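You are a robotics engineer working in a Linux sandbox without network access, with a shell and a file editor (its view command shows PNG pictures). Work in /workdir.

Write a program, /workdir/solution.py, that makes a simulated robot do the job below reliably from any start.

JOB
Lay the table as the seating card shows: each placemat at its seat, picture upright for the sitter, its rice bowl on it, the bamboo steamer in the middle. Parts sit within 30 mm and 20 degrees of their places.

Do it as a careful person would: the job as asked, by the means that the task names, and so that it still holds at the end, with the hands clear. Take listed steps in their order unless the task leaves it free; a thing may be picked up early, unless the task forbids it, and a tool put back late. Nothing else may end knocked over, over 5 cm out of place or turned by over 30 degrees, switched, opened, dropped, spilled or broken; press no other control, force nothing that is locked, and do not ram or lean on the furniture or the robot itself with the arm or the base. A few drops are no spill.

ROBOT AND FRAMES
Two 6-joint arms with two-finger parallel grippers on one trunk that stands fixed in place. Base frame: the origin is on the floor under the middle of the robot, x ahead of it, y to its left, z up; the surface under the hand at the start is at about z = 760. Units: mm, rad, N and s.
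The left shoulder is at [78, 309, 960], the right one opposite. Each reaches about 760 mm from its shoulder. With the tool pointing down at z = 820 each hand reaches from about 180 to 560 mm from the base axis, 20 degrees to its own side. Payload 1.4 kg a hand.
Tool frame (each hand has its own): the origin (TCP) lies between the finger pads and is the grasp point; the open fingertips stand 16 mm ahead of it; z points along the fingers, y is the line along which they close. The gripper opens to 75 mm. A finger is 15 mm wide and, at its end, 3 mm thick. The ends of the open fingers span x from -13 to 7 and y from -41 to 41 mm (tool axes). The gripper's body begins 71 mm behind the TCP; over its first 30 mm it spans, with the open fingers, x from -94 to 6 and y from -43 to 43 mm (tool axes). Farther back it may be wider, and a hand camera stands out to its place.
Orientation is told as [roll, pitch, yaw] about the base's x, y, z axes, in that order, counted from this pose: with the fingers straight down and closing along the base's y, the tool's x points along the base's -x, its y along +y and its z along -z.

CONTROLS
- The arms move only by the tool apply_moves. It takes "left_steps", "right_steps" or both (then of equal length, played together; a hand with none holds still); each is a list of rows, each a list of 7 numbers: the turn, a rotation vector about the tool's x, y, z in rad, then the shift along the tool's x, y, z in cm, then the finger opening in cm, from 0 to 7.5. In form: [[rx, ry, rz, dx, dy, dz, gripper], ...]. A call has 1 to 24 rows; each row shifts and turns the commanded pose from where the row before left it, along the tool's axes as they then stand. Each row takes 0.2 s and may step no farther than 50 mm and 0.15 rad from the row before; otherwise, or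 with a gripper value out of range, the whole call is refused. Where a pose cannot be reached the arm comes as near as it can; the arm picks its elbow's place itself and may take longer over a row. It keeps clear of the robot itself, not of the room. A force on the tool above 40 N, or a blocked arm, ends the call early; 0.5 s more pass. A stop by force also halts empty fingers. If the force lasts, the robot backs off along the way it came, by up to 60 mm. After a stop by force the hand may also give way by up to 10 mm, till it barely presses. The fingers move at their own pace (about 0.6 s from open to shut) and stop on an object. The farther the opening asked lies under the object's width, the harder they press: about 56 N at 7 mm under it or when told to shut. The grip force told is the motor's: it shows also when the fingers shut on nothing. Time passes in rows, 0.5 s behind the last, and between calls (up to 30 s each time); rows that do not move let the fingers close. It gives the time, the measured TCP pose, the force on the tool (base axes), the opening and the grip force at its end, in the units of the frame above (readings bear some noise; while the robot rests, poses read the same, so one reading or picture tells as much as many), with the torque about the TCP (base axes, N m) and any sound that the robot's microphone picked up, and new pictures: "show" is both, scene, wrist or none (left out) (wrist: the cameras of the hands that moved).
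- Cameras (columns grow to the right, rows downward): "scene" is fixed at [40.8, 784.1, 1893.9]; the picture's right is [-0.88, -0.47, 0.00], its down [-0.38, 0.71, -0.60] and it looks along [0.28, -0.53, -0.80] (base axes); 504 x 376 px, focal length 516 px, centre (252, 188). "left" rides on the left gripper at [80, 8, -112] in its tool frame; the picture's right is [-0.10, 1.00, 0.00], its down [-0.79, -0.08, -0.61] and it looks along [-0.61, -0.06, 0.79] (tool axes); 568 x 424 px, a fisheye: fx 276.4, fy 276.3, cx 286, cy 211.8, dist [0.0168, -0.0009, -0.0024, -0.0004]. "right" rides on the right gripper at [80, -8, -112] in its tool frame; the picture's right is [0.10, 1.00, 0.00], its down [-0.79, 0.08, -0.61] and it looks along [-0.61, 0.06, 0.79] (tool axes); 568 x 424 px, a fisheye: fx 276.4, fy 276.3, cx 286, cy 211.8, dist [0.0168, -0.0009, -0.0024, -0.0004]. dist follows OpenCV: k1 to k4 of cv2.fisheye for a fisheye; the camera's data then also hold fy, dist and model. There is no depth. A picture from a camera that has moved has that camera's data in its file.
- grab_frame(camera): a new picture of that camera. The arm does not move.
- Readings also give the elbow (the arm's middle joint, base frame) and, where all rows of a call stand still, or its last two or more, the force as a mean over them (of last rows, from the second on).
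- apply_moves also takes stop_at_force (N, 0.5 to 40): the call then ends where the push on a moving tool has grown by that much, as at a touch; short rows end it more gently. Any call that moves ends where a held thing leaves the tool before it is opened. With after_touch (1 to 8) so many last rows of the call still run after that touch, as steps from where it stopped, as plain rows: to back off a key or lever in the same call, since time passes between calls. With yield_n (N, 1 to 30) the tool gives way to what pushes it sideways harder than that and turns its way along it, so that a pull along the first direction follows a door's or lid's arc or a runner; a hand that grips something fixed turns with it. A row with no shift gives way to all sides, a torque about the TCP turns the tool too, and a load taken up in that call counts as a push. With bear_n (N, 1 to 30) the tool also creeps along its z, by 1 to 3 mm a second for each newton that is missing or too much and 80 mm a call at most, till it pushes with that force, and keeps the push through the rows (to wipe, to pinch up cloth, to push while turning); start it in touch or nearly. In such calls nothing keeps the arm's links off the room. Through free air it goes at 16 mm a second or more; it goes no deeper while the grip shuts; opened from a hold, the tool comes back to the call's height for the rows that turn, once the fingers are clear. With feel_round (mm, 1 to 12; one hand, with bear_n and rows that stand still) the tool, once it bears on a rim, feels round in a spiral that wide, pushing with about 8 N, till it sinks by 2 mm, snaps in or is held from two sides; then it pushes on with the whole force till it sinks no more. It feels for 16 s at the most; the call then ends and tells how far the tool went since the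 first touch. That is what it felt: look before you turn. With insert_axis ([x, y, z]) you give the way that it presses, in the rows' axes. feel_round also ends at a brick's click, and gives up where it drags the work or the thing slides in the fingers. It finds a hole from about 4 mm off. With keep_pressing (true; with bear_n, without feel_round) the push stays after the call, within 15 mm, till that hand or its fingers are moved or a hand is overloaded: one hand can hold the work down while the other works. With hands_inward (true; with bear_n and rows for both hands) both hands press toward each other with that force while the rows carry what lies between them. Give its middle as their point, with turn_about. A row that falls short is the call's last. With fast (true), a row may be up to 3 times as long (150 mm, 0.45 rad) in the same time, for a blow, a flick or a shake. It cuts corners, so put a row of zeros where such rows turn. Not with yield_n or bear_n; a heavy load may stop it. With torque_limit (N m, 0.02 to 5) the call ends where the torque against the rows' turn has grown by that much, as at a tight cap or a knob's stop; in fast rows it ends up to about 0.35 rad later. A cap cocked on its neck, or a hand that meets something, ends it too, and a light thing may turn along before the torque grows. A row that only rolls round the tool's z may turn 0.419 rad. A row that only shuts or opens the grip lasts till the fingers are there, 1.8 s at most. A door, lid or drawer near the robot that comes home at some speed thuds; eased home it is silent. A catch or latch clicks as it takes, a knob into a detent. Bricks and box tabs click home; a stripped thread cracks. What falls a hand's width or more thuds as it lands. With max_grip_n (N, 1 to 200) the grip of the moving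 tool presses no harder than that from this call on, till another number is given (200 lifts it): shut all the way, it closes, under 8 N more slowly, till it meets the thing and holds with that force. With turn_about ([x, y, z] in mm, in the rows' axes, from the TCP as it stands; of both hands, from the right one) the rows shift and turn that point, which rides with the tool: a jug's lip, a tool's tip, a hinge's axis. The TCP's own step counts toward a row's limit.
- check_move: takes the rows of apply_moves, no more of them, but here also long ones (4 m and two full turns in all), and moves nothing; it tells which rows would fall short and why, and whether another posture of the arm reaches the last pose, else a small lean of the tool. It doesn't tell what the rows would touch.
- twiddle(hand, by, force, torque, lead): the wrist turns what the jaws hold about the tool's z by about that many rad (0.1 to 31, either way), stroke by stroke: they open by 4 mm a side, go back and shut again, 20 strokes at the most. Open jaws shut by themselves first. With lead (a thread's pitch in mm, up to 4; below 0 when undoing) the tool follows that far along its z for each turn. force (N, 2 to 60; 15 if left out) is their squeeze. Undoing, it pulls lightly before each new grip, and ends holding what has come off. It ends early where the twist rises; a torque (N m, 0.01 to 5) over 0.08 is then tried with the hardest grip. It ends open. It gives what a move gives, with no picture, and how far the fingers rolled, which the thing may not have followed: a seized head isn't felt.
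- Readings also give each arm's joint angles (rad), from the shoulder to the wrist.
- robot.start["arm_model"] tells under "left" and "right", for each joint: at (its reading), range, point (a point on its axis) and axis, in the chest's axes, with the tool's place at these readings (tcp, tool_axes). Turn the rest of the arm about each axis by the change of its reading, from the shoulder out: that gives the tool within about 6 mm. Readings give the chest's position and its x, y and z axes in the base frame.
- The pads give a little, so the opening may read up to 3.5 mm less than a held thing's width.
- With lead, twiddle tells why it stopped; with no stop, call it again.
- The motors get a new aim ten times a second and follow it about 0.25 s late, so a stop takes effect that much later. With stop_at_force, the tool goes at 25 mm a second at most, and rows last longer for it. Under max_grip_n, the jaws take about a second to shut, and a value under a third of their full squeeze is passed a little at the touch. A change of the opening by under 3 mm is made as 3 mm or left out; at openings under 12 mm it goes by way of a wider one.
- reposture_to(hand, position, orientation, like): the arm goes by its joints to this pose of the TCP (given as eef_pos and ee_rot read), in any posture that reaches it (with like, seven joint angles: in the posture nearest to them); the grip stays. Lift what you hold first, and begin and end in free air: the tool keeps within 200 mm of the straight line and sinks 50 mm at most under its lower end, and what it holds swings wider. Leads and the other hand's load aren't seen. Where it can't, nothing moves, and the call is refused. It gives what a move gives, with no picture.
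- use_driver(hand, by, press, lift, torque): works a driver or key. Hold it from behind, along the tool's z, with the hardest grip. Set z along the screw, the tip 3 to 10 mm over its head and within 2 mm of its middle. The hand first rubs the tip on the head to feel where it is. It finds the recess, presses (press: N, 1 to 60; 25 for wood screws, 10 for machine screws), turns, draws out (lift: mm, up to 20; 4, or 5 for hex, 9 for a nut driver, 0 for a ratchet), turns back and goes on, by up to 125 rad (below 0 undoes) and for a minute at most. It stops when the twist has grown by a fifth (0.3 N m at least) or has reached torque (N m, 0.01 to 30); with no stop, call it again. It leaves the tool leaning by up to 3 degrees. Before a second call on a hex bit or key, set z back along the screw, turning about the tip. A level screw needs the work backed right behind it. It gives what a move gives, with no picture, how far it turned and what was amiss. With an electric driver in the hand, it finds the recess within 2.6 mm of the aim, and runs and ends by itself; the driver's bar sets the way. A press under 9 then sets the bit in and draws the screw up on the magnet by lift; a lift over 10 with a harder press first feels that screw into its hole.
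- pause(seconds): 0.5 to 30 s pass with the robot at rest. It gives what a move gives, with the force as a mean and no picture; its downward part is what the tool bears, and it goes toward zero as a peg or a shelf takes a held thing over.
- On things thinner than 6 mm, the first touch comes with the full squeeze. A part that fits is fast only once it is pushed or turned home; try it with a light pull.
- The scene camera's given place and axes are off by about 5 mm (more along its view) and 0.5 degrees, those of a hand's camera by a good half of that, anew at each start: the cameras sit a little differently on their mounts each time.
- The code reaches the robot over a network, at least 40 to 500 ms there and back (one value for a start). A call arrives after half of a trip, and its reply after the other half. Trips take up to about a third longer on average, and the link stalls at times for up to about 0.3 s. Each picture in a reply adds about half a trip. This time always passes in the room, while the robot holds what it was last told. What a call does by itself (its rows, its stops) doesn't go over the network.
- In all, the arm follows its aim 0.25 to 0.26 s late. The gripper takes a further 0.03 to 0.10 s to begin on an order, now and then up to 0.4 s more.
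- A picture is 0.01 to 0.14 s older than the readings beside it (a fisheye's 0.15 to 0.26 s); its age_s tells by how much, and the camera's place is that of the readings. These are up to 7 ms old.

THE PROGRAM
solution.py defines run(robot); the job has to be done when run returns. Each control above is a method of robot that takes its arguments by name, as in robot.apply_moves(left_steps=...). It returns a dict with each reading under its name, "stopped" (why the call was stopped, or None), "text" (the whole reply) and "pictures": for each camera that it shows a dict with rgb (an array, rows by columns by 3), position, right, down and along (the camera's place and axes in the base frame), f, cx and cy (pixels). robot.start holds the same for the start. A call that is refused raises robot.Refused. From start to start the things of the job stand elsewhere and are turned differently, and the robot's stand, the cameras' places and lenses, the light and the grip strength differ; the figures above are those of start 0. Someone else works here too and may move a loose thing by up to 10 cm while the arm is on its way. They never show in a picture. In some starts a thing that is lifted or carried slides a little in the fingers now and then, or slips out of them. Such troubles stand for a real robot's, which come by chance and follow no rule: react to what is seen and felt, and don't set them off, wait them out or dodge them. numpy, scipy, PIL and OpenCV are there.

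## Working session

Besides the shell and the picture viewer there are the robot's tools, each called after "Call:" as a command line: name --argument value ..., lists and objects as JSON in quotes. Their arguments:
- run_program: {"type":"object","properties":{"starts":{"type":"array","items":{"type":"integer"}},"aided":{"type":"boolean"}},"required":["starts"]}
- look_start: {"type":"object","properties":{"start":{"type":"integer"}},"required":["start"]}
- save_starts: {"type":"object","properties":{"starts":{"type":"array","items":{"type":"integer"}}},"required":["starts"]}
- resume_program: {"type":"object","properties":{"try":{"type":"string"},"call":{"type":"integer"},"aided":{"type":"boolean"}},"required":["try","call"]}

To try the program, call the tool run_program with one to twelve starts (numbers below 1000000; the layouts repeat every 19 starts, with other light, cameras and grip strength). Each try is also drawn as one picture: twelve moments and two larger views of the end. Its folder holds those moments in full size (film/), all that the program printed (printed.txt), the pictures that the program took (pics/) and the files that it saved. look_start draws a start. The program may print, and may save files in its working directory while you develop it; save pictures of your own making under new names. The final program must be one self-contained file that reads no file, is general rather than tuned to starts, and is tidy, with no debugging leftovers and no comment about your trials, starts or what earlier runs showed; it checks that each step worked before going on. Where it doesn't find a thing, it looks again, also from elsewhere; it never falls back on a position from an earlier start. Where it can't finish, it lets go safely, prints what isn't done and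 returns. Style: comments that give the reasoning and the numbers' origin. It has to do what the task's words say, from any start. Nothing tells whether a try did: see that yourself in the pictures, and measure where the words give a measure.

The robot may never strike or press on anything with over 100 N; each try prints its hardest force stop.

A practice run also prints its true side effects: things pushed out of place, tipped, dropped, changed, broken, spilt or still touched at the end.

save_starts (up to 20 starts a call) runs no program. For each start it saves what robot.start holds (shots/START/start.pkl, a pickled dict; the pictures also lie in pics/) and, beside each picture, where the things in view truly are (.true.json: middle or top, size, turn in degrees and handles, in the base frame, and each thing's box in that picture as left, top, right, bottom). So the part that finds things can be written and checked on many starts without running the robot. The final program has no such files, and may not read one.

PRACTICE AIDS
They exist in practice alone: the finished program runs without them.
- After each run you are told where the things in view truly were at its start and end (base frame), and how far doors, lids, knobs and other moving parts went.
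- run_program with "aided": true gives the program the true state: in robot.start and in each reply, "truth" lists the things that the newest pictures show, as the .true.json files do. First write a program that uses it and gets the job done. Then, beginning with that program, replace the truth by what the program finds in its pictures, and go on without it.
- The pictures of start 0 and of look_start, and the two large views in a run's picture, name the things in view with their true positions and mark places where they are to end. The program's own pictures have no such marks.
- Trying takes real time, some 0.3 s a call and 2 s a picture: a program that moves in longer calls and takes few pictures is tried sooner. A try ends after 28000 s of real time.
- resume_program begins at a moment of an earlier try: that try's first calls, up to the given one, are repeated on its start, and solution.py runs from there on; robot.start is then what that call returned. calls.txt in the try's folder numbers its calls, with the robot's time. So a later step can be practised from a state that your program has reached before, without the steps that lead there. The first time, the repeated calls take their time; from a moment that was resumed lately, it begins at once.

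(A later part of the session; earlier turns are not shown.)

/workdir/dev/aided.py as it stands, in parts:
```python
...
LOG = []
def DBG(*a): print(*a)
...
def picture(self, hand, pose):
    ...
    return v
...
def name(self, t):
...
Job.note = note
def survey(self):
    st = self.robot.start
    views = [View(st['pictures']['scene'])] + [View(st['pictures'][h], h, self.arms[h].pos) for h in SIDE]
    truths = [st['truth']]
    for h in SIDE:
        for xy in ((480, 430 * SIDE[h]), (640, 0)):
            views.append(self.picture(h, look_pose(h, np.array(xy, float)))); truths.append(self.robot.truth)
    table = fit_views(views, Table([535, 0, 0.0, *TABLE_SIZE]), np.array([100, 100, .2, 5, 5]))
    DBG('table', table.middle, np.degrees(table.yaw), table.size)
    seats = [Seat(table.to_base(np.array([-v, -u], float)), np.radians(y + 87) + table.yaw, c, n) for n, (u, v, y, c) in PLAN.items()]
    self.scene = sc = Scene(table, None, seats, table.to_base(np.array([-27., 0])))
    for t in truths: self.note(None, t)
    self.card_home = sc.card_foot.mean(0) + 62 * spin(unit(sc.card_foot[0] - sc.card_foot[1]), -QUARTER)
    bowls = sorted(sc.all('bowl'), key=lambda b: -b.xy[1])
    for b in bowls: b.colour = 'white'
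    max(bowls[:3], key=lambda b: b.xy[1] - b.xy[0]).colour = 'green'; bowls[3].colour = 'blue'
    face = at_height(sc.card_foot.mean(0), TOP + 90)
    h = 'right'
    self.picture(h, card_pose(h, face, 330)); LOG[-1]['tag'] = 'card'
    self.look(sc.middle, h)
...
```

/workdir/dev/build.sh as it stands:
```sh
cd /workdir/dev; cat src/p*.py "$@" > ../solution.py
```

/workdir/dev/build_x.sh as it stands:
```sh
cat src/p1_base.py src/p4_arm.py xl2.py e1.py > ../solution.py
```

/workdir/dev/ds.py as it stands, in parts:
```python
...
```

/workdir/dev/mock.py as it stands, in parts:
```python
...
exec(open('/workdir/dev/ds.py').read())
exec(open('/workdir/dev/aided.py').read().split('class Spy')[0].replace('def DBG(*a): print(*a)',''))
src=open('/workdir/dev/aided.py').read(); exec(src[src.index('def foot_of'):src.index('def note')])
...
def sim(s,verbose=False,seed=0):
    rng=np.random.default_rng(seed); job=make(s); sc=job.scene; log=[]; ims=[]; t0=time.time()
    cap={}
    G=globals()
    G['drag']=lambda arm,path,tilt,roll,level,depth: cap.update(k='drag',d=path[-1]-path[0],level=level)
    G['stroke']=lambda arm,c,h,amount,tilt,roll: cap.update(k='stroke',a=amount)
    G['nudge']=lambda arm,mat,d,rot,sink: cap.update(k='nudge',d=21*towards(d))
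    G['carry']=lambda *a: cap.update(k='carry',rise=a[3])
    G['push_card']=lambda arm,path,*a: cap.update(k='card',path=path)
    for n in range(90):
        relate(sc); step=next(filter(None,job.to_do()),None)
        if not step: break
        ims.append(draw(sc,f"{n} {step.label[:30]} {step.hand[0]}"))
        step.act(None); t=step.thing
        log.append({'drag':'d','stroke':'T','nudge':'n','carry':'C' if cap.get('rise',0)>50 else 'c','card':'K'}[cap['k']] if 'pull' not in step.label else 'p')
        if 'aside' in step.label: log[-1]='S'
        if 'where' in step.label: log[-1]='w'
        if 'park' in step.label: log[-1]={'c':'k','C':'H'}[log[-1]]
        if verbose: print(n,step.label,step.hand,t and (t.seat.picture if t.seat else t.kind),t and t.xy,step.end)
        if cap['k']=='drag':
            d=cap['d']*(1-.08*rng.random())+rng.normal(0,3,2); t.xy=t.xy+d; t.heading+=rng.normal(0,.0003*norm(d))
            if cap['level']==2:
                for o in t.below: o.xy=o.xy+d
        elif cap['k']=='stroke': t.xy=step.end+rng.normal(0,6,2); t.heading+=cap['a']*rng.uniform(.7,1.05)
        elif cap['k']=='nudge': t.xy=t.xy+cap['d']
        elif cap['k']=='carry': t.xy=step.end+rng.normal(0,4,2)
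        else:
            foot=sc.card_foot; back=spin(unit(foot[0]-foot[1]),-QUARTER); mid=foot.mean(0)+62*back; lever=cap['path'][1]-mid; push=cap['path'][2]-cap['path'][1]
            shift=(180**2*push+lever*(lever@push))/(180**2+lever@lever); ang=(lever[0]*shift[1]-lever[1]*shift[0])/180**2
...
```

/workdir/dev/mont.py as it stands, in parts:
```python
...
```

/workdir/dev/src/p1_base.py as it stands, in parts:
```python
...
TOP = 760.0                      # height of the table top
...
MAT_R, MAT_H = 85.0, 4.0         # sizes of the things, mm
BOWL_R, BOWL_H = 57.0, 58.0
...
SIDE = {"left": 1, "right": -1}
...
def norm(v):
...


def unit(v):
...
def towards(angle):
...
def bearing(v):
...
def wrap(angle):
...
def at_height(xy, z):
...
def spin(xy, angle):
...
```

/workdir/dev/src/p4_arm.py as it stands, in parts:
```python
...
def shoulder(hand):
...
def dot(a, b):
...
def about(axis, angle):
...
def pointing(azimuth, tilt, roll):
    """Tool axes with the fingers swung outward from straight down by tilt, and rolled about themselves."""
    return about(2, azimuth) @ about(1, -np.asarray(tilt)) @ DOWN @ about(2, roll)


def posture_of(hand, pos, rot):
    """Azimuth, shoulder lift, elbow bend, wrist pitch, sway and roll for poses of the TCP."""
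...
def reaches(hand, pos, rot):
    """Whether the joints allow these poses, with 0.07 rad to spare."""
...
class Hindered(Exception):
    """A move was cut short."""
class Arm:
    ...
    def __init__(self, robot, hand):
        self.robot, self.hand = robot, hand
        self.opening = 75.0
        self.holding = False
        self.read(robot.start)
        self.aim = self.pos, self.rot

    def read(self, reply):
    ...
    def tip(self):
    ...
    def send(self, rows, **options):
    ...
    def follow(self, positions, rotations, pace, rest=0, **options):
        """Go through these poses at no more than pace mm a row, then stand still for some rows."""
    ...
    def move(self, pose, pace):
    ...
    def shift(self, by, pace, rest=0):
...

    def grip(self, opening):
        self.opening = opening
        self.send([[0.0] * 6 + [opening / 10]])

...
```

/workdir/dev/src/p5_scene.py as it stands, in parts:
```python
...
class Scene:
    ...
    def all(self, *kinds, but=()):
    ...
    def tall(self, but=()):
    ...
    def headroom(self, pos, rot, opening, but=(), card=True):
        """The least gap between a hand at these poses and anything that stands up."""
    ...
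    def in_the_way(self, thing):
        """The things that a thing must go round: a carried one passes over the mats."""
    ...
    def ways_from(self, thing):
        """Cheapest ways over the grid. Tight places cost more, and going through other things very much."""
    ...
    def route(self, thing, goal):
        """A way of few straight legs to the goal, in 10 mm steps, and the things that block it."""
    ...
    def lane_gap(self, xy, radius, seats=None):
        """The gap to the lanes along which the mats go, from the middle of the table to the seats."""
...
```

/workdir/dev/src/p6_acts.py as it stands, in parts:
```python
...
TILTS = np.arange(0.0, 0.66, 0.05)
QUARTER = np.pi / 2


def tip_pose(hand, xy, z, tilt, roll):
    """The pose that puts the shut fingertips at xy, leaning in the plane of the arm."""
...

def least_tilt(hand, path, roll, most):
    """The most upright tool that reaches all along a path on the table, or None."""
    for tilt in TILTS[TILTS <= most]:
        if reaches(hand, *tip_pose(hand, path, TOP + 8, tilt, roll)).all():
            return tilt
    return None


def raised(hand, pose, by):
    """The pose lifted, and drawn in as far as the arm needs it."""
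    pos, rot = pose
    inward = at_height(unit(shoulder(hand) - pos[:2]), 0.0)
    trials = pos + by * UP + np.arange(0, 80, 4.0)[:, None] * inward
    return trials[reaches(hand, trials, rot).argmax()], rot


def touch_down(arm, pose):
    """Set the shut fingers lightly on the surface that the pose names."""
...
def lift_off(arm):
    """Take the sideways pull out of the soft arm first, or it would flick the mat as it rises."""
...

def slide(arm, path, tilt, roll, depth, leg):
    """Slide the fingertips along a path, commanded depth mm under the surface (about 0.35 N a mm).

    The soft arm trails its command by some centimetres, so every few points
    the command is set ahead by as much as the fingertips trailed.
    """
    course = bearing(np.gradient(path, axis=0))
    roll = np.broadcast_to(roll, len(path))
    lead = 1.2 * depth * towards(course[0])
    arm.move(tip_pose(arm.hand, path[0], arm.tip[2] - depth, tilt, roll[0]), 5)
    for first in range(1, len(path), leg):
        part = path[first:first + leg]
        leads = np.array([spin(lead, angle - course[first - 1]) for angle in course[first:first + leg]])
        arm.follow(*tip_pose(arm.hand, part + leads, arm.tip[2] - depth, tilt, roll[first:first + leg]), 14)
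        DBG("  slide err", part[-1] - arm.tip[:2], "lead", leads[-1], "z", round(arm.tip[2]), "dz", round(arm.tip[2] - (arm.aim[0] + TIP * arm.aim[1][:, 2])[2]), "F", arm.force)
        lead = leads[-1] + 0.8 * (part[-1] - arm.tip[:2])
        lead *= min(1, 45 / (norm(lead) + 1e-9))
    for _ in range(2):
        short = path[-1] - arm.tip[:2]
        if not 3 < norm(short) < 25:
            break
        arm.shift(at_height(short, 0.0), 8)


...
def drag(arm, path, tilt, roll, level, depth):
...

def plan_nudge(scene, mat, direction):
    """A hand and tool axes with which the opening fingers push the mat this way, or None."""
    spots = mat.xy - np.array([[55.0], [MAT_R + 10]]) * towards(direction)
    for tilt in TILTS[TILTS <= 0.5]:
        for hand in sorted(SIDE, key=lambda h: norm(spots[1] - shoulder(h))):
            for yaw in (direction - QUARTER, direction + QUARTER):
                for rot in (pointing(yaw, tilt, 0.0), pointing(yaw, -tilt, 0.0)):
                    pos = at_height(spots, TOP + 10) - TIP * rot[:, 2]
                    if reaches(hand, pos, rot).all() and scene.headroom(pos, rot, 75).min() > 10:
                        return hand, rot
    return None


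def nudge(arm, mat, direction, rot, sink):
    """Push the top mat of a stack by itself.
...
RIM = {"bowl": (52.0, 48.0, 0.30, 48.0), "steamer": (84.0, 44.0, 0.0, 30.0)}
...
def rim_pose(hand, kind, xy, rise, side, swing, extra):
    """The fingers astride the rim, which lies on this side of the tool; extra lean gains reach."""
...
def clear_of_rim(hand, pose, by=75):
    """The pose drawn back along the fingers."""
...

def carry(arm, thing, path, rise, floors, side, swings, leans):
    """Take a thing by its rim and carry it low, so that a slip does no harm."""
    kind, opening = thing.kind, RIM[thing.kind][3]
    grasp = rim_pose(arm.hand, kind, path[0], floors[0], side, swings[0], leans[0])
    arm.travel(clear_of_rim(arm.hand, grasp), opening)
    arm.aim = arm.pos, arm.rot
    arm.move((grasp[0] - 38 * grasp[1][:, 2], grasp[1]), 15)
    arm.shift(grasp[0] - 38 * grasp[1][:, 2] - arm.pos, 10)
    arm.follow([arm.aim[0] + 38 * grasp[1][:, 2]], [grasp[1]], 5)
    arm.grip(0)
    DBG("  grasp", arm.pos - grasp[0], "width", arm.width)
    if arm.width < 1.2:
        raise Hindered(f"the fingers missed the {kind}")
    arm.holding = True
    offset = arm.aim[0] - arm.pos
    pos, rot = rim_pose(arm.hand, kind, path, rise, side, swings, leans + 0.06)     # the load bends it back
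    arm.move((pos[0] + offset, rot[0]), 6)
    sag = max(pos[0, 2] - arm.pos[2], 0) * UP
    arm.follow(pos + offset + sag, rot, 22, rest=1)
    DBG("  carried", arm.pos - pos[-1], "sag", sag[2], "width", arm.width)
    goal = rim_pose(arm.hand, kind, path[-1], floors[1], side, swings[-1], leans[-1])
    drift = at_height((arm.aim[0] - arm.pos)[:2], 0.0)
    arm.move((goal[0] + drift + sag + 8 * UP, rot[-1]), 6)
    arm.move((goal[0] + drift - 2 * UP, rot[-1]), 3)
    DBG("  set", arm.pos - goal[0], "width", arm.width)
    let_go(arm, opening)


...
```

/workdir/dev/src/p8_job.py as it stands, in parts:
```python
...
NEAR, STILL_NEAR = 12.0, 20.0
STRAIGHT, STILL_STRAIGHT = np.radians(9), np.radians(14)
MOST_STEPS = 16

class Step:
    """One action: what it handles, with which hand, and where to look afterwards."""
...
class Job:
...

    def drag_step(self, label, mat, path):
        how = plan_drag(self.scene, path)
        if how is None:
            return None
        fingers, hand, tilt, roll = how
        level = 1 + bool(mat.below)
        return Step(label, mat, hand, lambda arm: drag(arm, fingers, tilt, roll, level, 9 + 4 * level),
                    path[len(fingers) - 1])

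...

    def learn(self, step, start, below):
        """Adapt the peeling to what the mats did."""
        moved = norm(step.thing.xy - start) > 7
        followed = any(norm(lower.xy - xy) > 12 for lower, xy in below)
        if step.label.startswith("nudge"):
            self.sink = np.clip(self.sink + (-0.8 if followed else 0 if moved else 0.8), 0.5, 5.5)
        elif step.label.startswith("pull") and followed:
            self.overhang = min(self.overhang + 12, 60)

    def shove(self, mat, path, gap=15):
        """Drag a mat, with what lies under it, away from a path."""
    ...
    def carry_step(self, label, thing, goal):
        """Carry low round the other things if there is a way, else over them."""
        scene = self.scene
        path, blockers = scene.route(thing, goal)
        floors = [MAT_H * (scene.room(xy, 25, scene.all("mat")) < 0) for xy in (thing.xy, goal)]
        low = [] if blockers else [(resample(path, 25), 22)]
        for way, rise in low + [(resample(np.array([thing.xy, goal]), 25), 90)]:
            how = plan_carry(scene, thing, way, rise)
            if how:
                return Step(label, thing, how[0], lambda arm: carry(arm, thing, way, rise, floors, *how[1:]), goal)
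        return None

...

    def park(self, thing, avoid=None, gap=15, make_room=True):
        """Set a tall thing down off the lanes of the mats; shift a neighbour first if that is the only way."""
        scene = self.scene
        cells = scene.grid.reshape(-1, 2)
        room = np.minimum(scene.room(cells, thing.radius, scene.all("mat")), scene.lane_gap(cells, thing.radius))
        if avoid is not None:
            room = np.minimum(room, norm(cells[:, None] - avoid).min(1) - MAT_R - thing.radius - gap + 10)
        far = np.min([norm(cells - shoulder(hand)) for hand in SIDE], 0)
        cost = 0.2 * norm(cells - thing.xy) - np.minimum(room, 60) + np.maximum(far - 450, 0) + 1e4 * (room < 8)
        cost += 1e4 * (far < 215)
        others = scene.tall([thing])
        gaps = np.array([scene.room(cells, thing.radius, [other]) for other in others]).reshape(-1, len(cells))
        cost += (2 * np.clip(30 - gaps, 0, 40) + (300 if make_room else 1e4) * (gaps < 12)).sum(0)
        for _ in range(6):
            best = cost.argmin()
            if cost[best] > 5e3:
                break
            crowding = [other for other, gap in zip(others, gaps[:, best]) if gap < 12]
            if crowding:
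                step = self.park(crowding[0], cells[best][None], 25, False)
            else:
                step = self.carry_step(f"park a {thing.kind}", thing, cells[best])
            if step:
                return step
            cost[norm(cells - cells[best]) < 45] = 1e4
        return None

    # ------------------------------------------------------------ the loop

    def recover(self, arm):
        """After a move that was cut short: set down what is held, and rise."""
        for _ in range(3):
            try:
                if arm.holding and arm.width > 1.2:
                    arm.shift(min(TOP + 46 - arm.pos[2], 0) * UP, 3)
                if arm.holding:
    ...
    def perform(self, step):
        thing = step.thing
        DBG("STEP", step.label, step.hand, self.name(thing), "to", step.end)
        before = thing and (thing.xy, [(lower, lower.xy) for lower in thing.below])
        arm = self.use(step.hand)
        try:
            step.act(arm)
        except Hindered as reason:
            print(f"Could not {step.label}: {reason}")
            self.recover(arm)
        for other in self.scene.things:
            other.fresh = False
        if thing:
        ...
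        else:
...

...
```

```bash
cd /workdir/dev
python3 - <<'E'
p='src/p6_acts.py'; s=open(p).read()
a=s.index("def least_tilt"); b=s.index("def raised"); s=s[:a]+s[b:]
a=s.index("def slide("); b=s.index("def plan_nudge")
s=s[:a]+'''def drag(arm, path, tilt, rolls, level, depth):
    """Slide the fingertips along a path, commanded depth mm under the mat's top (about 0.35 N a mm).

    The soft arm trails its command by some centimetres, so every few points
    the command is set ahead by as much as the fingertips trailed.
    """
    touch_down(arm, tip_pose(arm.hand, path[0], TOP + level * MAT_H, tilt, rolls[0]))
    arm.move(tip_pose(arm.hand, path[0], arm.tip[2] - depth, tilt, rolls[0]), 5)
    course = bearing(np.gradient(path, axis=0))
    lead = min(1.2 * depth, 0.6 * norm(path[-1] - path[0])) * towards(course[0])
    for first in range(1, len(path), 5):
        part = slice(first, first + 5)
        leads = np.array([spin(lead, angle - course[first - 1]) for angle in course[part]])
        arm.follow(*tip_pose(arm.hand, path[part] + leads, arm.tip[2] - depth, tilt, rolls[part]), 20)
        DBG("  slide err", path[part][-1] - arm.tip[:2], "lead", leads[-1], "z", round(arm.tip[2]))
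        lead = leads[-1] + 0.8 * (path[part][-1] - arm.tip[:2])
        lead *= min(1, 45 / (norm(lead) + 1e-9))
    for _ in range(2):
        short = path[-1] - arm.tip[:2]
        if not 3 < norm(short) < 25:
            break
        arm.shift(at_height(short, 0.0), 8)
    lift_off(arm)


def plan_slide(scene, path, twist=0.0):
    """How the fingertips can slide along a path while they turn by twist: (cost, hand, tilt, rolls) or None."""
    options = []
    for hand in SIDE:
        out = path - shoulder(hand)
        if norm(out).max() > FARTHEST:
            continue
        rolls = bearing(out) - np.linspace(0, twist, len(path))
        rolls = rolls - (rolls.max() + rolls.min()) / 2 + np.linspace(-1.5, 1.5, 7)[:, None]
        some = np.unique(np.r_[0:len(path):3, len(path) - 1])
        able = reaches(hand, *tip_pose(hand, path[some], TOP + 8, TILTS[:, None, None], rolls[:, some])).all(-1)
        for i in np.flatnonzero(able.any(0)):
            tilt = TILTS[able[:, i].argmax()]
            gap = scene.headroom(*tip_pose(hand, path[some], TOP, tilt, rolls[i, some]), 0).min()
            if gap > 10:
                options.append((40 * tilt + norm(out).mean() / 50 - min(gap, 35), hand, tilt, rolls[i]))
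    return min(options, key=lambda option: option[0]) if options else None


def follow_mat(path, presses, twists, gain):
    """Where the fingertips must go for a mat to follow a path, and how far the mat turns on the way.

    A mat can't be twisted on the spot. But pressed near its rim (presses: from its middle) and dragged,
    it swings round behind the fingers, the more so if these turn the same way (twists: rad a mm).
    The rates and the 7 % of slip are as measured.
    """
    fingers, turns = [path[0] + presses], [np.zeros(len(presses))]
    for step, middle in zip(np.diff(path, axis=0), path[1:]):
        weight = np.minimum(norm(presses) / 76, 1.1) ** 3
        hold = 0.1 + 0.33 * weight
        swing = gain * (0.0054 * weight * dot(spin(unit(presses), QUARTER), step) + hold * twists * norm(step)) / (1 + hold)
        swept = spin(presses, QUARTER) * swing[:, None]
        presses = presses * np.cos(swing)[:, None] + swept + 0.07 * (step + swept)
        fingers.append(middle + presses)
        turns.append(turns[-1] + swing)
    return np.stack(fingers, 1), np.stack(turns, 1)


def plan_drag(scene, path, askew):
    """The drag that takes a mat farthest along a path and turns it most nearly by askew.

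    Gives (points of the path covered, turn, fingertip path, hand, tilt, rolls) or None.
    """
    rho, angle, twists = (grid.ravel() for grid in np.meshgrid(
        [0, 15, 35, 52, 64, 75], np.arange(0, 6.28, np.pi / 12), np.linspace(-0.014, 0.014, 15)))
    keep = (rho > 0) | (angle == 0)
    presses, twists = (rho[:, None] * towards(angle))[keep], twists[keep]
    way = path[:48]
    along = np.r_[0, np.cumsum(norm(np.diff(path, axis=0)))]
    fingers, turns = follow_mat(way, presses, twists, 1.0)
    doubt = np.abs(follow_mat(way, presses, twists, 1.3)[1] - turns)
    doubt += 0.001 * (norm(presses)[:, None] / 76) ** 3 * np.minimum(along[:len(way)], 100)
    far = np.min([np.maximum.accumulate(norm(fingers - shoulder(hand)), 1) for hand in SIDE], 0)
    left, spare = np.abs(askew - turns), along[-1] - along[:len(way)]
    cost = (0.3 * spare + 40 * (spare > 1) + 300 * np.maximum(left - spare / 300, 0) + 60 * left + 120 * doubt
            + 1500 * np.abs(twists)[:, None] + 0.15 * np.maximum(far - 480, 0))
    cuts = np.unique(np.r_[len(way) - 1, np.arange(6, len(way) - 4, 5)])
    possible = ((far < FARTHEST) & (np.maximum.accumulate(norm(fingers - way), 1) < 81)
                & (np.abs(twists[:, None] * along[:len(way)]) < 2.4))
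    cost = np.where(possible, cost, np.inf)[:, cuts]
    best = None
    for flat in cost.ravel().argsort()[:250]:
        i, cut = flat // len(cuts), cuts[flat % len(cuts)]
        if not cost.flat[flat] < (best[0] + 15 if best else np.inf):
            break
        how = plan_slide(scene, fingers[i, :cut + 1], twists[i] * along[cut])
        if how and (not best or cost.flat[flat] + how[0] < best[0]):
            best = (cost.flat[flat] + how[0], cut + 1, turns[i, cut], fingers[i, :cut + 1], *how[1:])
    return best and best[1:]


'''+s[b:]
s=s.replace("QUARTER = np.pi / 2\n","QUARTER = np.pi / 2\nFARTHEST = 645.0                 # from the shoulder's axis, at the greatest of these tilts\n")
# gentle, checked grasp
a=s.index("def carry("); b=s.index("    arm.holding = True")
s=s[:a]+'''def carry(arm, thing, path, rise, floors, side, swings, leans, still_there):
    """Take a thing by its rim and carry it low, so that a slip does no harm."""
    kind, opening = thing.kind, RIM[thing.kind][3]
    grasp = rim_pose(arm.hand, kind, path[0], floors[0], side, swings[0], leans[0])
    if not still_there(clear_of_rim(arm.hand, grasp)):
        raise Hindered(f"the {kind} is no longer where it was seen")
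    arm.aim, arm.opening = (arm.pos, arm.rot), opening
    above = grasp[0] - 38 * grasp[1][:, 2]
    arm.follow([above], [grasp[1]], 12, rest=1)
    arm.shift(above - arm.pos, 10)
    arm.shift(38 * grasp[1][:, 2], 5)
    if arm.pos[2] - grasp[0][2] > 8:
        raise Hindered(f"the fingers met something above the {kind}'s rim")
    arm.grip(0, max_grip_n=4)                       # too little to dent a bun
    DBG("  grasp", arm.pos - grasp[0], "width", arm.width)
    if not 1.2 < arm.width < 22:
        arm.grip(opening, max_grip_n=200)
        raise Hindered(f"the fingers missed the {kind}'s rim")
    arm.grip(0, max_grip_n=200)
'''+s[b:]
open(p,'w').write(s)

p='src/p4_arm.py'; s=open(p).read()
s=s.replace('''    def grip(self, opening):
        self.opening = opening
        self.send([[0.0] * 6 + [opening / 10]])''','''    def grip(self, opening, **options):
        self.opening = opening
        self.send([[0.0] * 6 + [opening / 10]], **options)''')
s=s.replace('''                self.aim = self.pos, self.rot
                raise''','''                DBG("  HINDERED", reply["text"][:420], posture_of(self.hand, *self.aim) * 57.3)
                self.aim = self.pos, self.rot
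                raise''')
s=s.replace('''    return about(2, azimuth) @ about(1, -np.asarray(tilt))''','''    return about(2, azimuth) @ about(1, -np.asarray(tilt))''')
open(p,'w').write(s)

p='src/p8_job.py'; s=open(p).read()
a=s.index("    def drag_step("); b=s.index("    def learn(")
s=s[:a]+'''    def drag_step(self, label, mat, path, askew=0.0):
        how = plan_drag(self.scene, path, askew)
        if how is None:
            return None
        count, turned, fingers, hand, tilt, rolls = how
        level = 1 + bool(mat.below)
        step = Step(label, mat, hand, lambda arm: drag(arm, fingers, tilt, rolls, level, 9 + 4 * level), path[count - 1])
        step.turned = turned
        step.info = f"turn {np.degrees(turned):.0f} press {fingers[0] - mat.xy} {norm(fingers[0] - mat.xy):.0f} tilt {tilt:.2f} rolls {rolls[[0, -1]]}"
        return step

    def deliver(self, mat, path):
        """Drag a free mat to its seat, turning it on the way; by a detour if the way is too short for that."""
        scene = self.scene
        askew = wrap(mat.seat.heading - mat.heading)
        step = self.drag_step("drag a mat to its seat", mat, path, askew)
        if step and abs(askew - step.turned) < 0.8 * STRAIGHT + norm(step.end - path[-1]) / 200:
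            return step
        cells = scene.grid.reshape(-1, 2)
        out, back = scene.ways_from(mat)[0], norm(cells - path[-1])
        far = np.min([norm(cells - shoulder(hand)) for hand in SIDE], 0)
        cost = (np.abs(norm(cells - mat.xy) - min(20 + 150 * abs(askew), 150)) + 0.3 * (out + back)
                + 4 * np.maximum(25 - scene.room(cells, MAT_R, scene.in_the_way(mat)), 0) + 0.3 * np.maximum(far - 480, 0))
        for _ in range(4):
            way, blockers = scene.route(mat, cells[cost.argmin()])
            detour = None if blockers else self.drag_step("turn a mat", mat, way, askew)
            if detour and detour.turned / askew > min(0.45, 0.35 / abs(askew)):
                return detour
            cost[norm(cells - way[-1]) < 45] = np.inf
        return step if len(path) > 3 else None

    def peel(self, mat):
        """Take the top mat off the ones below, which would follow it if it were pressed on top of them."""
        scene = self.scene
        others = scene.in_the_way(mat)
        options = []
        for direction in np.arange(0, 2 * np.pi, np.pi / 18):
            ahead = towards(direction)
            path = mat.xy + np.arange(0, 300, 10.0)[:, None] * ahead
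            clear = np.min([norm(path - lower.xy) for lower in mat.below], 0) > 2 * MAT_R + 18
            path = path[:max(clear.argmax(), 3) + 1]
            room = scene.room(path[1:], MAT_R, others).min()
            presses = mat.xy + np.arange(20, 71, 10.0)[:, None] * ahead
            spare = np.min([norm(presses - lower.xy) for lower in mat.below], 0) - MAT_R - self.overhang
            cost = 10 * len(path) + 0.3 * norm(path[-1] - mat.seat.xy) - 2 * min(spare[-1], 25) - 3 * min(room, 25)
            if spare[-1] < 0:
                # To nudge it, the fingers need room to open behind it.
                behind = mat.xy - np.arange(MAT_R + 10, MAT_R + 55, 10)[:, None] * ahead
                for other in scene.all("mat", but=[mat] + mat.below):
                    cost += (600 if other.below else 60) * (norm(behind - other.xy).min() < MAT_R + 16)
                cost -= 8 * spare[-1]
            if clear.any() and room > 0:
                press = presses[(spare > 20).argmax() if spare[-1] > 20 else -1]
                options.append((cost, direction, path, press + 1.15 * (path - mat.xy), spare[-1] > 0))
        for _, direction, path, fingers, overhangs in sorted(options, key=lambda option: option[0]):
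            pull = plan_slide(scene, fingers)
            if pull and overhangs:
                _, hand, tilt, rolls = pull
                return Step("pull a mat off the pile", mat, hand,
                            lambda arm: drag(arm, fingers, tilt, rolls, 1.5, 17), path[-1])
            push = pull and plan_nudge(scene, mat, direction)
            if push:
                return Step("nudge a mat over the one below", mat, push[0],
                            lambda arm: nudge(arm, mat, direction, push[1], self.sink), path[2])
        # No room to peel here: move the whole stack into the open.
        return self.shove(mat, np.array([other.xy for other in others]), 60) if len(mat.below) == 1 else None

'''+s[b:]
s=s.replace('''                return Step(label, thing, how[0], lambda arm: carry(arm, thing, way, rise, floors, *how[1:]), goal)''','''                hand = how[0]
                return Step(label, thing, hand, lambda arm: carry(
                    arm, thing, way, rise, floors, *how[1:], lambda pose: self.still_there(thing, hand, pose)), goal)''')
s=s.replace('''self.name(thing), "to", step.end)''','''self.name(thing), "to", step.end, getattr(step, "info", ""))''')
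s=s.replace("STRAIGHT, STILL_STRAIGHT = np.radians(9), np.radians(14)","STRAIGHT, STILL_STRAIGHT = np.radians(11), np.radians(15)")
s=s.replace('''            print(f"Could not {step.label}: {reason}")
            self.recover(arm)''','''            print(f"Could not {step.label}: {reason}")
            if thing and thing.kind != "mat":
                step.end = arm.pos[:2] if arm.holding or norm(arm.pos[:2] - thing.xy) > 130 else thing.xy
            self.recover(arm)''')
s=s.replace("MOST_STEPS = 16","MOST_STEPS = 70")
open(p,'w').write(s)

s=open('aided.py').read()
s=s.replace("def survey(self):",'''def still_there(self, thing, hand, pose):
    self.picture(hand, pose); LOG[-1]['tag'] = 'hover'
    return any(thing.kind in t['name'] and norm(np.array(t['centre'][:2]) - thing.xy) < 15 for t in self.robot.truth)
Job.still_there = still_there
def survey(self):''')
open('aided.py','w').write(s)

s=open('mock.py').read()
s=s.replace("cap.update(k='drag',d=path[-1]-path[0],level=level)","cap.update(k='drag',level=level)")
s=s.replace("d=cap['d']*(1-.08*rng.random())+rng.normal(0,3,2); t.xy=t.xy+d; t.heading+=rng.normal(0,.0003*norm(d))","tu=getattr(step,'turned',0); d=(step.end-t.xy)*(1+.04*rng.normal())+rng.normal(0,3+12*abs(tu),2); t.xy=t.xy+d; t.heading+=rng.normal(0,.0003*norm(d))+tu*(1+.2*rng.normal())")
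s=s.replace("if 'where' in step.label: log[-1]='w'","if 'turn a' in step.label: log[-1]='T'").replace("t and t.xy,step.end)","t and t.xy,step.end,t and t.seat and round(np.degrees(wrap(t.seat.heading-t.heading))),getattr(step,'info',''))")
open('mock.py','w').write(s)
E
timeout 500 python3 mock.py v 0 | cut -c1-170
```

```text
0 park a bowl right bowl [ 326. -239.] [ 313.  -177.4] None 
1 park a steamer right steamer [ 590. -387.] [ 362.3 -345. ] None 
2 park a bowl left bowl [559. 307.] [354.8 515.9] None 
3 pull a mat off the pile left brown [491. -38.] [359.4   9.9] -105 
4 nudge a mat over the one below right dog [ 524. -104.] [ 534.  -121.3] -48 
5 nudge a mat over the one below right dog [ 534.5 -122.2] [ 544.5 -139.5] -48 
6 pull a mat off the pile right dog [ 545.  -140.4] [ 620.  -270.3] -48 
7 drag a mat to its seat right dog [ 613.1 -271.1] [ 581.5 -501.7] -45 turn -44 press [ 55.4 -32. ] 64 tilt 0.45 rolls [-2. -1.]
8 nudge a mat over the one below right rabbit [545.  67.] [545.  87.] -23 
9 nudge a mat over the one below left rabbit [545.  88.] [545. 108.] -23 
10 pull a mat off the pile left rabbit [545. 109.] [519.  256.7] -23 
11 drag a mat to its seat left pink [553.  69.] [691.6 279.5] 2 turn 2 press [-30.3 -17.5] 35 tilt 0.50 rolls [-1.4 -1.6]
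12 drag a mat to its seat left brown [355.4  10.3] [592.   55.4] -102 turn -28 press [-61.8  16.6] 64 tilt 0.20 rolls [0.5 1.5]
13 drag a mat to its seat left brown [588.6  59.8] [629.9  17.7] -73 turn -10 press [-53.  53.] 75 tilt 0.25 rolls [1.2 1.8]
14 drag a mat to its seat left brown [628.1  22.9] [665.3 -22.8] -66 turn -14 press [-53.  53.] 75 tilt 0.45 rolls [1.1 1.9]
15 drag a mat to its seat right brown [675.5 -21. ] [671.2 -74.4] -54 turn -11 press [-19.4 -72.4] 75 tilt 0.50 rolls [-1.9 -1.1]
16 drag a mat to its seat right brown [681.2 -68.1] [ 676.5 -222.4] -44 turn -26 press [  0. -64.] 64 tilt 0.60 rolls [-1.5  0.5]
17 drag a mat to its seat right brown [ 676.7 -209.4] [ 722.1 -273.6] -12 turn -12 press [-53.  53.] 75 tilt 0.45 rolls [1.1 1.9]
18 drag a mat to its seat left rabbit [515.5 265.8] [526.7 490.8] -25 turn -25 press [-52.   0.] 52 tilt 0.05 rolls [-0.  1.]
19 drag a mat to its seat left rabbit [540.6 476.1] [526.7 490.8] -2 turn -2 press [-16.6 -61.8] 64 tilt 0.00 rolls [-1. -1.]
20 drag a mat to its seat right cat [ 504. -119.] [320.4 -18.4] -63 turn -62 press [ 19.4 -72.4] 75 tilt 0.00 rolls [-1.7  0.7]
21 turn a mat left cat [331.5 -25.5] [320.3  53.3] -23 turn -24 press [-75.   0.] 75 tilt 0.00 rolls [-1.3 -0.7]
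22 drag a mat to its seat left cat [328.1  51.6] [320.4 -18.4] -1 turn -1 press [24.7 24.7] 35 tilt 0.00 rolls [-0.9 -1.1]
23 carry a bowl to its place right bowl [ 360. -523.] [ 722.1 -273.6] None 
24 carry a bowl to its place left bowl [352.7 517.4] [691.6 279.5] None 
25 carry a bowl to its place right bowl [ 313.5 -178. ] [ 581.5 -501.7] None 
26 carry a bowl to its place left bowl [321. 381.] [526.7 490.8] None 
27 carry a bowl to its place left bowl [340. 219.] [320.4 -18.4] None 
28 carry a steamer to its place right steamer [ 364.9 -344.6] [538.1  -6.4] None 
0 29 kkkpnnpdnnpddddddddddTdcccccc ok [] cardgap [65, 8] 4s
```

```bash
cd /workdir/dev; python3 - <<'E'
p='src/p6_acts.py'; s=open(p).read()
s=s.replace('''    doubt += 0.001 * (norm(presses)[:, None] / 76) ** 3 * np.minimum(along[:len(way)], 100)
''','''    doubt += 0.12 * (norm(presses)[:, None] / 76) ** 2
''')
s=s.replace("cost = (0.3 * spare + 40 * (spare > 1) +","cost = (0.3 * spare + (spare > 1) * np.maximum(110 - along[:len(way)] / 2, 40) +")
s=s.replace("0.15 * np.maximum(far - 480, 0))","0.1 * np.maximum(far - 480, 0))")
open(p,'w').write(s)
E
timeout 500 python3 mock.py v 9 | cut -c1-170 | head -24
```

```text
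0 park a bowl left bowl [505. 392.] [328.3 358.7] None 
1 pull a mat off the pile left brown [470. -17.] [338.4  30.9] -109 
2 drag a mat aside right dog [508. -81.] [ 614.9 -116.2] -52 turn 0 press [-14.5   3.9] 15 tilt 0.30 rolls [-1.4 -1.6]
3 nudge a mat over the one below right rabbit [517.  92.] [513.5 111.7] -27 
4 nudge a mat over the one below left rabbit [513.4 112.7] [509.9 132.4] -27 
5 pull a mat off the pile left rabbit [509.7 133.4] [483.7 281.1] -27 
6 drag a mat to its seat left rabbit [485.4 263.6] [477.7 533.8] -25 turn -26 press [-50.2  13.5] 52 tilt 0.00 rolls [-0.1  1.1]
7 drag a mat to its seat left pink [526.  94.] [642.6 322.5] -2 turn -2 press [-24.7 -24.7] 35 tilt 0.25 rolls [1.2 1.8]
8 drag a mat aside right dog [ 616.8 -121.4] [542.8 -80.1] -51 turn 0 press [-30.3  17.5] 35 tilt 0.25 rolls [-1.6 -1.4]
9 park a bowl left bowl [244. 468.] [ 345.3 -131.1] None 
10 drag a mat aside right dog [544.1 -81. ] [572.2 -68.5] -49 turn 0 press [-13.   -7.5] 15 tilt 0.20 rolls [-1.5 -1.5]
11 nudge a mat over the one below right dog [573.5 -70.4] [570.  -50.7] -49 
12 pull a mat off the pile left dog [569.8 -49.7] [569.8 110.3] -49 
13 drag a mat aside right cat [554.5 -86.4] [610.5 -36.3] -67 turn 0 press [-24.7 -24.7] 35 tilt 0.35 rolls [-1.5 -1.5]
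14 drag a mat aside right cat [610.1 -31.4] [ 711.9 -285. ] -70 turn 2 press [-17.5  30.3] 35 tilt 0.55 rolls [-1.3 -1.7]
15 park a bowl left bowl [328.8 358.2] [632.4 475.6] None 
16 park a bowl left bowl [ 255. -241.] [266.8 385.4] None 
17 park a steamer right steamer [ 520. -315.] [ 303.6 -283.6] None 
18 drag a mat to its seat right dog [566.1 124.4] [ 538.3 -231.3] -53 turn -22 press [ 13.5 -50.2] 52 tilt 0.50 rolls [-1.9 -1.1]
19 drag a mat to its seat right dog [ 530.  -211.9] [ 532.3 -458.7] -27 turn -27 press [ 55.4 -32. ] 64 tilt 0.20 rolls [-1.2 -1.8]
20 drag a mat to its seat right dog [ 545.9 -444.8] [ 532.3 -458.7] -15 turn -8 press [ 19.4 -72.4] 75 tilt 0.20 rolls [-1.6 -1.4]
21 drag a mat aside right cat [ 718.4 -302.4] [563.6 112. ] -71 turn -0 press [-24.7 -24.7] 35 tilt 0.60 rolls [2. 1.]
22 drag a mat to its seat right brown [335.4  30.5] [ 611.6 -179.5] -110 turn -100 press [-19.4  72.4] 75 tilt 0.55 rolls [0.3 1.7]
23 drag a mat to its seat right brown [ 598.6 -190.1] [ 673.  -230.7] -29 turn -28 press [-37.5  65. ] 75 tilt 0.45 rolls [1. 2.]
```

```bash
cd /workdir/dev; python3 -c "
import cv2; im=cv2.imread('a.png'); cv2.imwrite('a.png',im[:600])"
```

```text
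(no output)
```

View /workdir/dev/a.png

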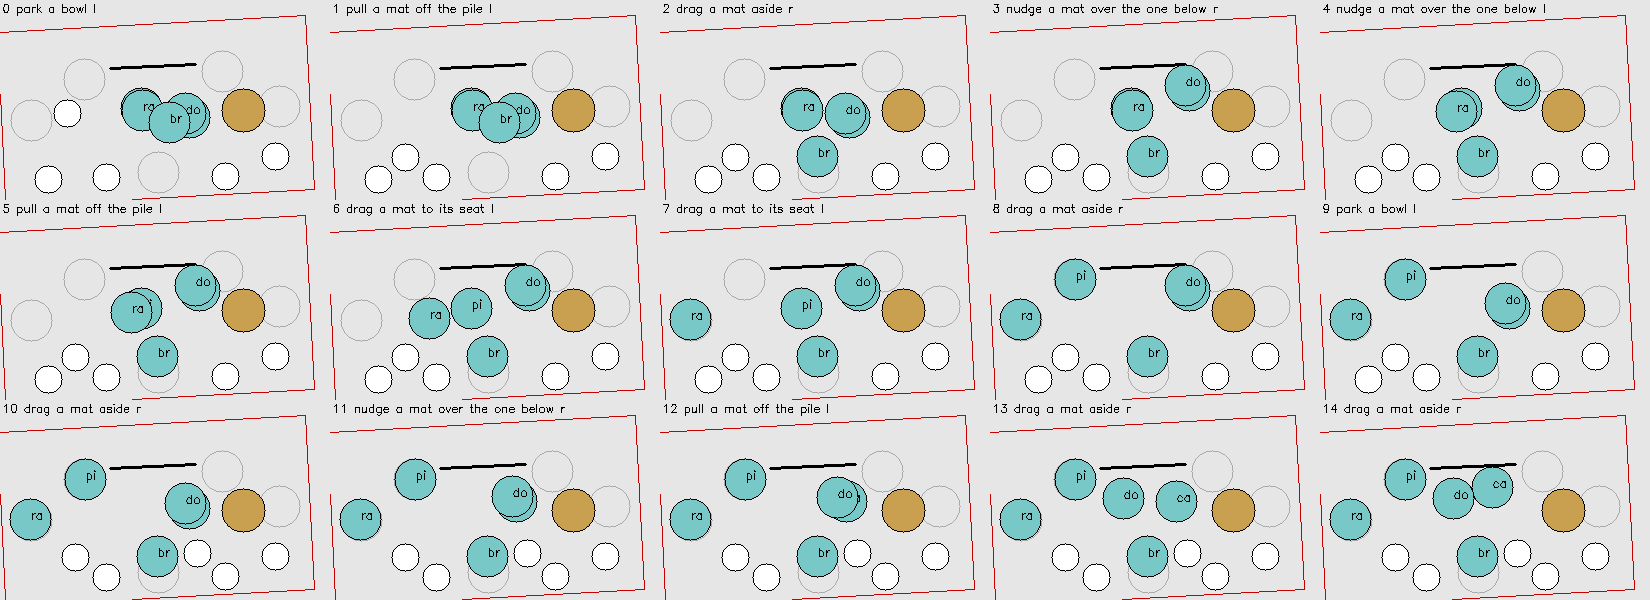

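```bash
cd /workdir/dev; python3 - <<'E'
p='src/p8_job.py'; s=open(p).read()
a=s.index("    def park("); b=s.index("    # ------------------------------------------------------------ the loop")
s=s[:a]+'''    def park(self, thing, avoid=None, gap=15):
        """Set a tall thing down off the lanes of the mats; shift its new neighbours first if need be."""
        scene = self.scene
        cells = scene.grid.reshape(-1, 2)
        room = np.minimum(scene.room(cells, 0, scene.all("mat")), scene.lane_gap(cells, 0))
        if avoid is not None:
            room = np.minimum(room, norm(cells[:, None] - avoid).min(1) - MAT_R - gap + 10)
        far = np.min([norm(cells - shoulder(hand)) for hand in SIDE], 0)
        good = (room > BOWL_R + 8) & (far > 200) & (far < 560)
        layouts = parking_layouts(thing, cells[good], room[good], np.maximum(far[good] - 430, 0), [], scene.tall([thing]), 2)
        for _, moves in layouts[:4]:
            for other, spot in moves:
                if scene.room(spot, other.radius, scene.tall([other])) > 6:
                    step = self.carry_step(f"park a {other.kind}", other, spot)
                    if step:
                        return step
        return None

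'''+s[b:]
open(p,'w').write(s)
p='src/p5_scene.py'; s=open(p).read()
s+='''
def parking_layouts(thing, cells, room, toll, taken, standing, depth):
    """Ways to park a thing on one of the cells, cheapest first: (cost, [(thing, spot), ...]).

    Things still standing may be moved in their turn, depth times over; those in taken have their spots.
    """
    gaps = [norm(cells - xy) - other.radius - thing.radius for other, xy in taken + [(t, t.xy) for t in standing]]
    gaps = np.reshape(gaps, (-1, len(cells)))
    own = 200 + toll + 0.2 * norm(cells - thing.xy) - np.minimum(room - thing.radius, 40)
    own += (2 * np.maximum(30 - gaps, 0) * (gaps >= 12)).sum(0)
    fixed = gaps[:len(taken)] if depth else gaps
    guess = np.where((room > thing.radius + 8) & (fixed >= 12).all(0), own + 250 * (gaps < 12).sum(0), np.inf)
    layouts = []
    for _ in range((1, 6, 24)[depth]):
        best = guess.argmin()
        if np.isinf(guess[best]):
            break
        guess[norm(cells - cells[best]) < 25] = np.inf
        crowded = [t for t, gap in zip(standing, gaps[len(taken):, best]) if gap < 12]
        cost, moves = own[best], [(thing, cells[best])]
        for other in crowded:
            rest = [t for t in standing if t not in crowded and t not in dict(moves)]
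            extra, more = (parking_layouts(other, cells, room, toll, taken + moves, rest, depth - 1) + [(np.inf, [])])[0]
            cost, moves = cost + extra, moves + more
        if cost < np.inf:
            layouts.append((cost, moves))
    return sorted(layouts, key=lambda layout: layout[0])

'''
s=s.replace("radius\n\n\n\ndef parking","radius\n\n\ndef parking")
open(p,'w').write(s)
E
cat > mockall.sh <<'E'
cd /workdir/dev; (OMP_NUM_THREADS=1 timeout 550 python3 mock.py 0 1 2 3 4 5 6 7 8 9 > /tmp/m1.txt 2>&1 & OMP_NUM_THREADS=1 timeout 550 python3 mock.py 10 11 12 13 14 15 16 17 18 > /tmp/m2.txt 2>&1; wait); cat /tmp/m1.txt /tmp/m2.txt
E
sh mockall.sh
```

```text
0 26 kkkpnnpdnnpddddTddddcccccc ok [] cardgap [65, 8] 2s
1 28 kkkKKpnnpdnnpdddddTdddcccccc ok [] cardgap [-13, 130] 2s
2 27 kkkpnnpdnnpdddSddddddcccccc ok [] cardgap [-3, 60] 1s
3 27 kkkKKpnnpdnnpddddddddcccccc ok [] cardgap [120, -3] 1s
4 28 kkkKKpnnpdnnpddSddddddcccccc ok [] cardgap [-18, 141] 2s
5 28 kkkKKpnnpdnnpdddSdddddcccccc ok [] cardgap [65, -18] 2s
6 26 kkknpnnpdddnnpddddddcccccc ok [] cardgap [28, 28] 1s
7 26 HkkpnnpdnnpddSddddddcccccc ok [] cardgap [28, 28] 2s
8 32 kkkKKnnnpnnpdddnnpdSddddddcccccc ok [] cardgap [85, -3] 2s
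9 27 kkkpnnpdnnpdddSddddddcccccc ok [] cardgap [28, 28] 1s
10 27 kkkpnnpdnnpdddSkkddddcccccc ok [] cardgap [52, -1] 1s
11 33 kkknnnnpnpdddnnpSdSSkddddddcccccc ok [] cardgap [28, 28] 2s
12 27 kkkKKpnnpdnnpddSdddddcccccc ok [] cardgap [-7, 90] 2s
13 26 kkkpnnpdnnpddSSdddddcccccc ok [] cardgap [28, 28] 1s
14 25 kkkpnnpdnnpddSSddddcccccc ok [] cardgap [28, 28] 1s
15 28 kkkKKpnnpdnnpddSddddddcccccc ok [] cardgap [64, -13] 2s
16 28 kkkKKpnnpddnnpddddddddcccccc ok [] cardgap [121, -3] 2s
17 26 kkkpnnnpdnnpddSdddddcccccc ok [] cardgap [28, 28] 1s
18 26 HkkKpnnpdddnnpddddddcccccc ok [] cardgap [98, -3] 1s
```

```bash
cd /workdir/dev; sed -i 's/MOST_STEPS = 70/MOST_STEPS = 55/' src/p8_job.py; sh build.sh aided.py
```

```text
(no output)
```

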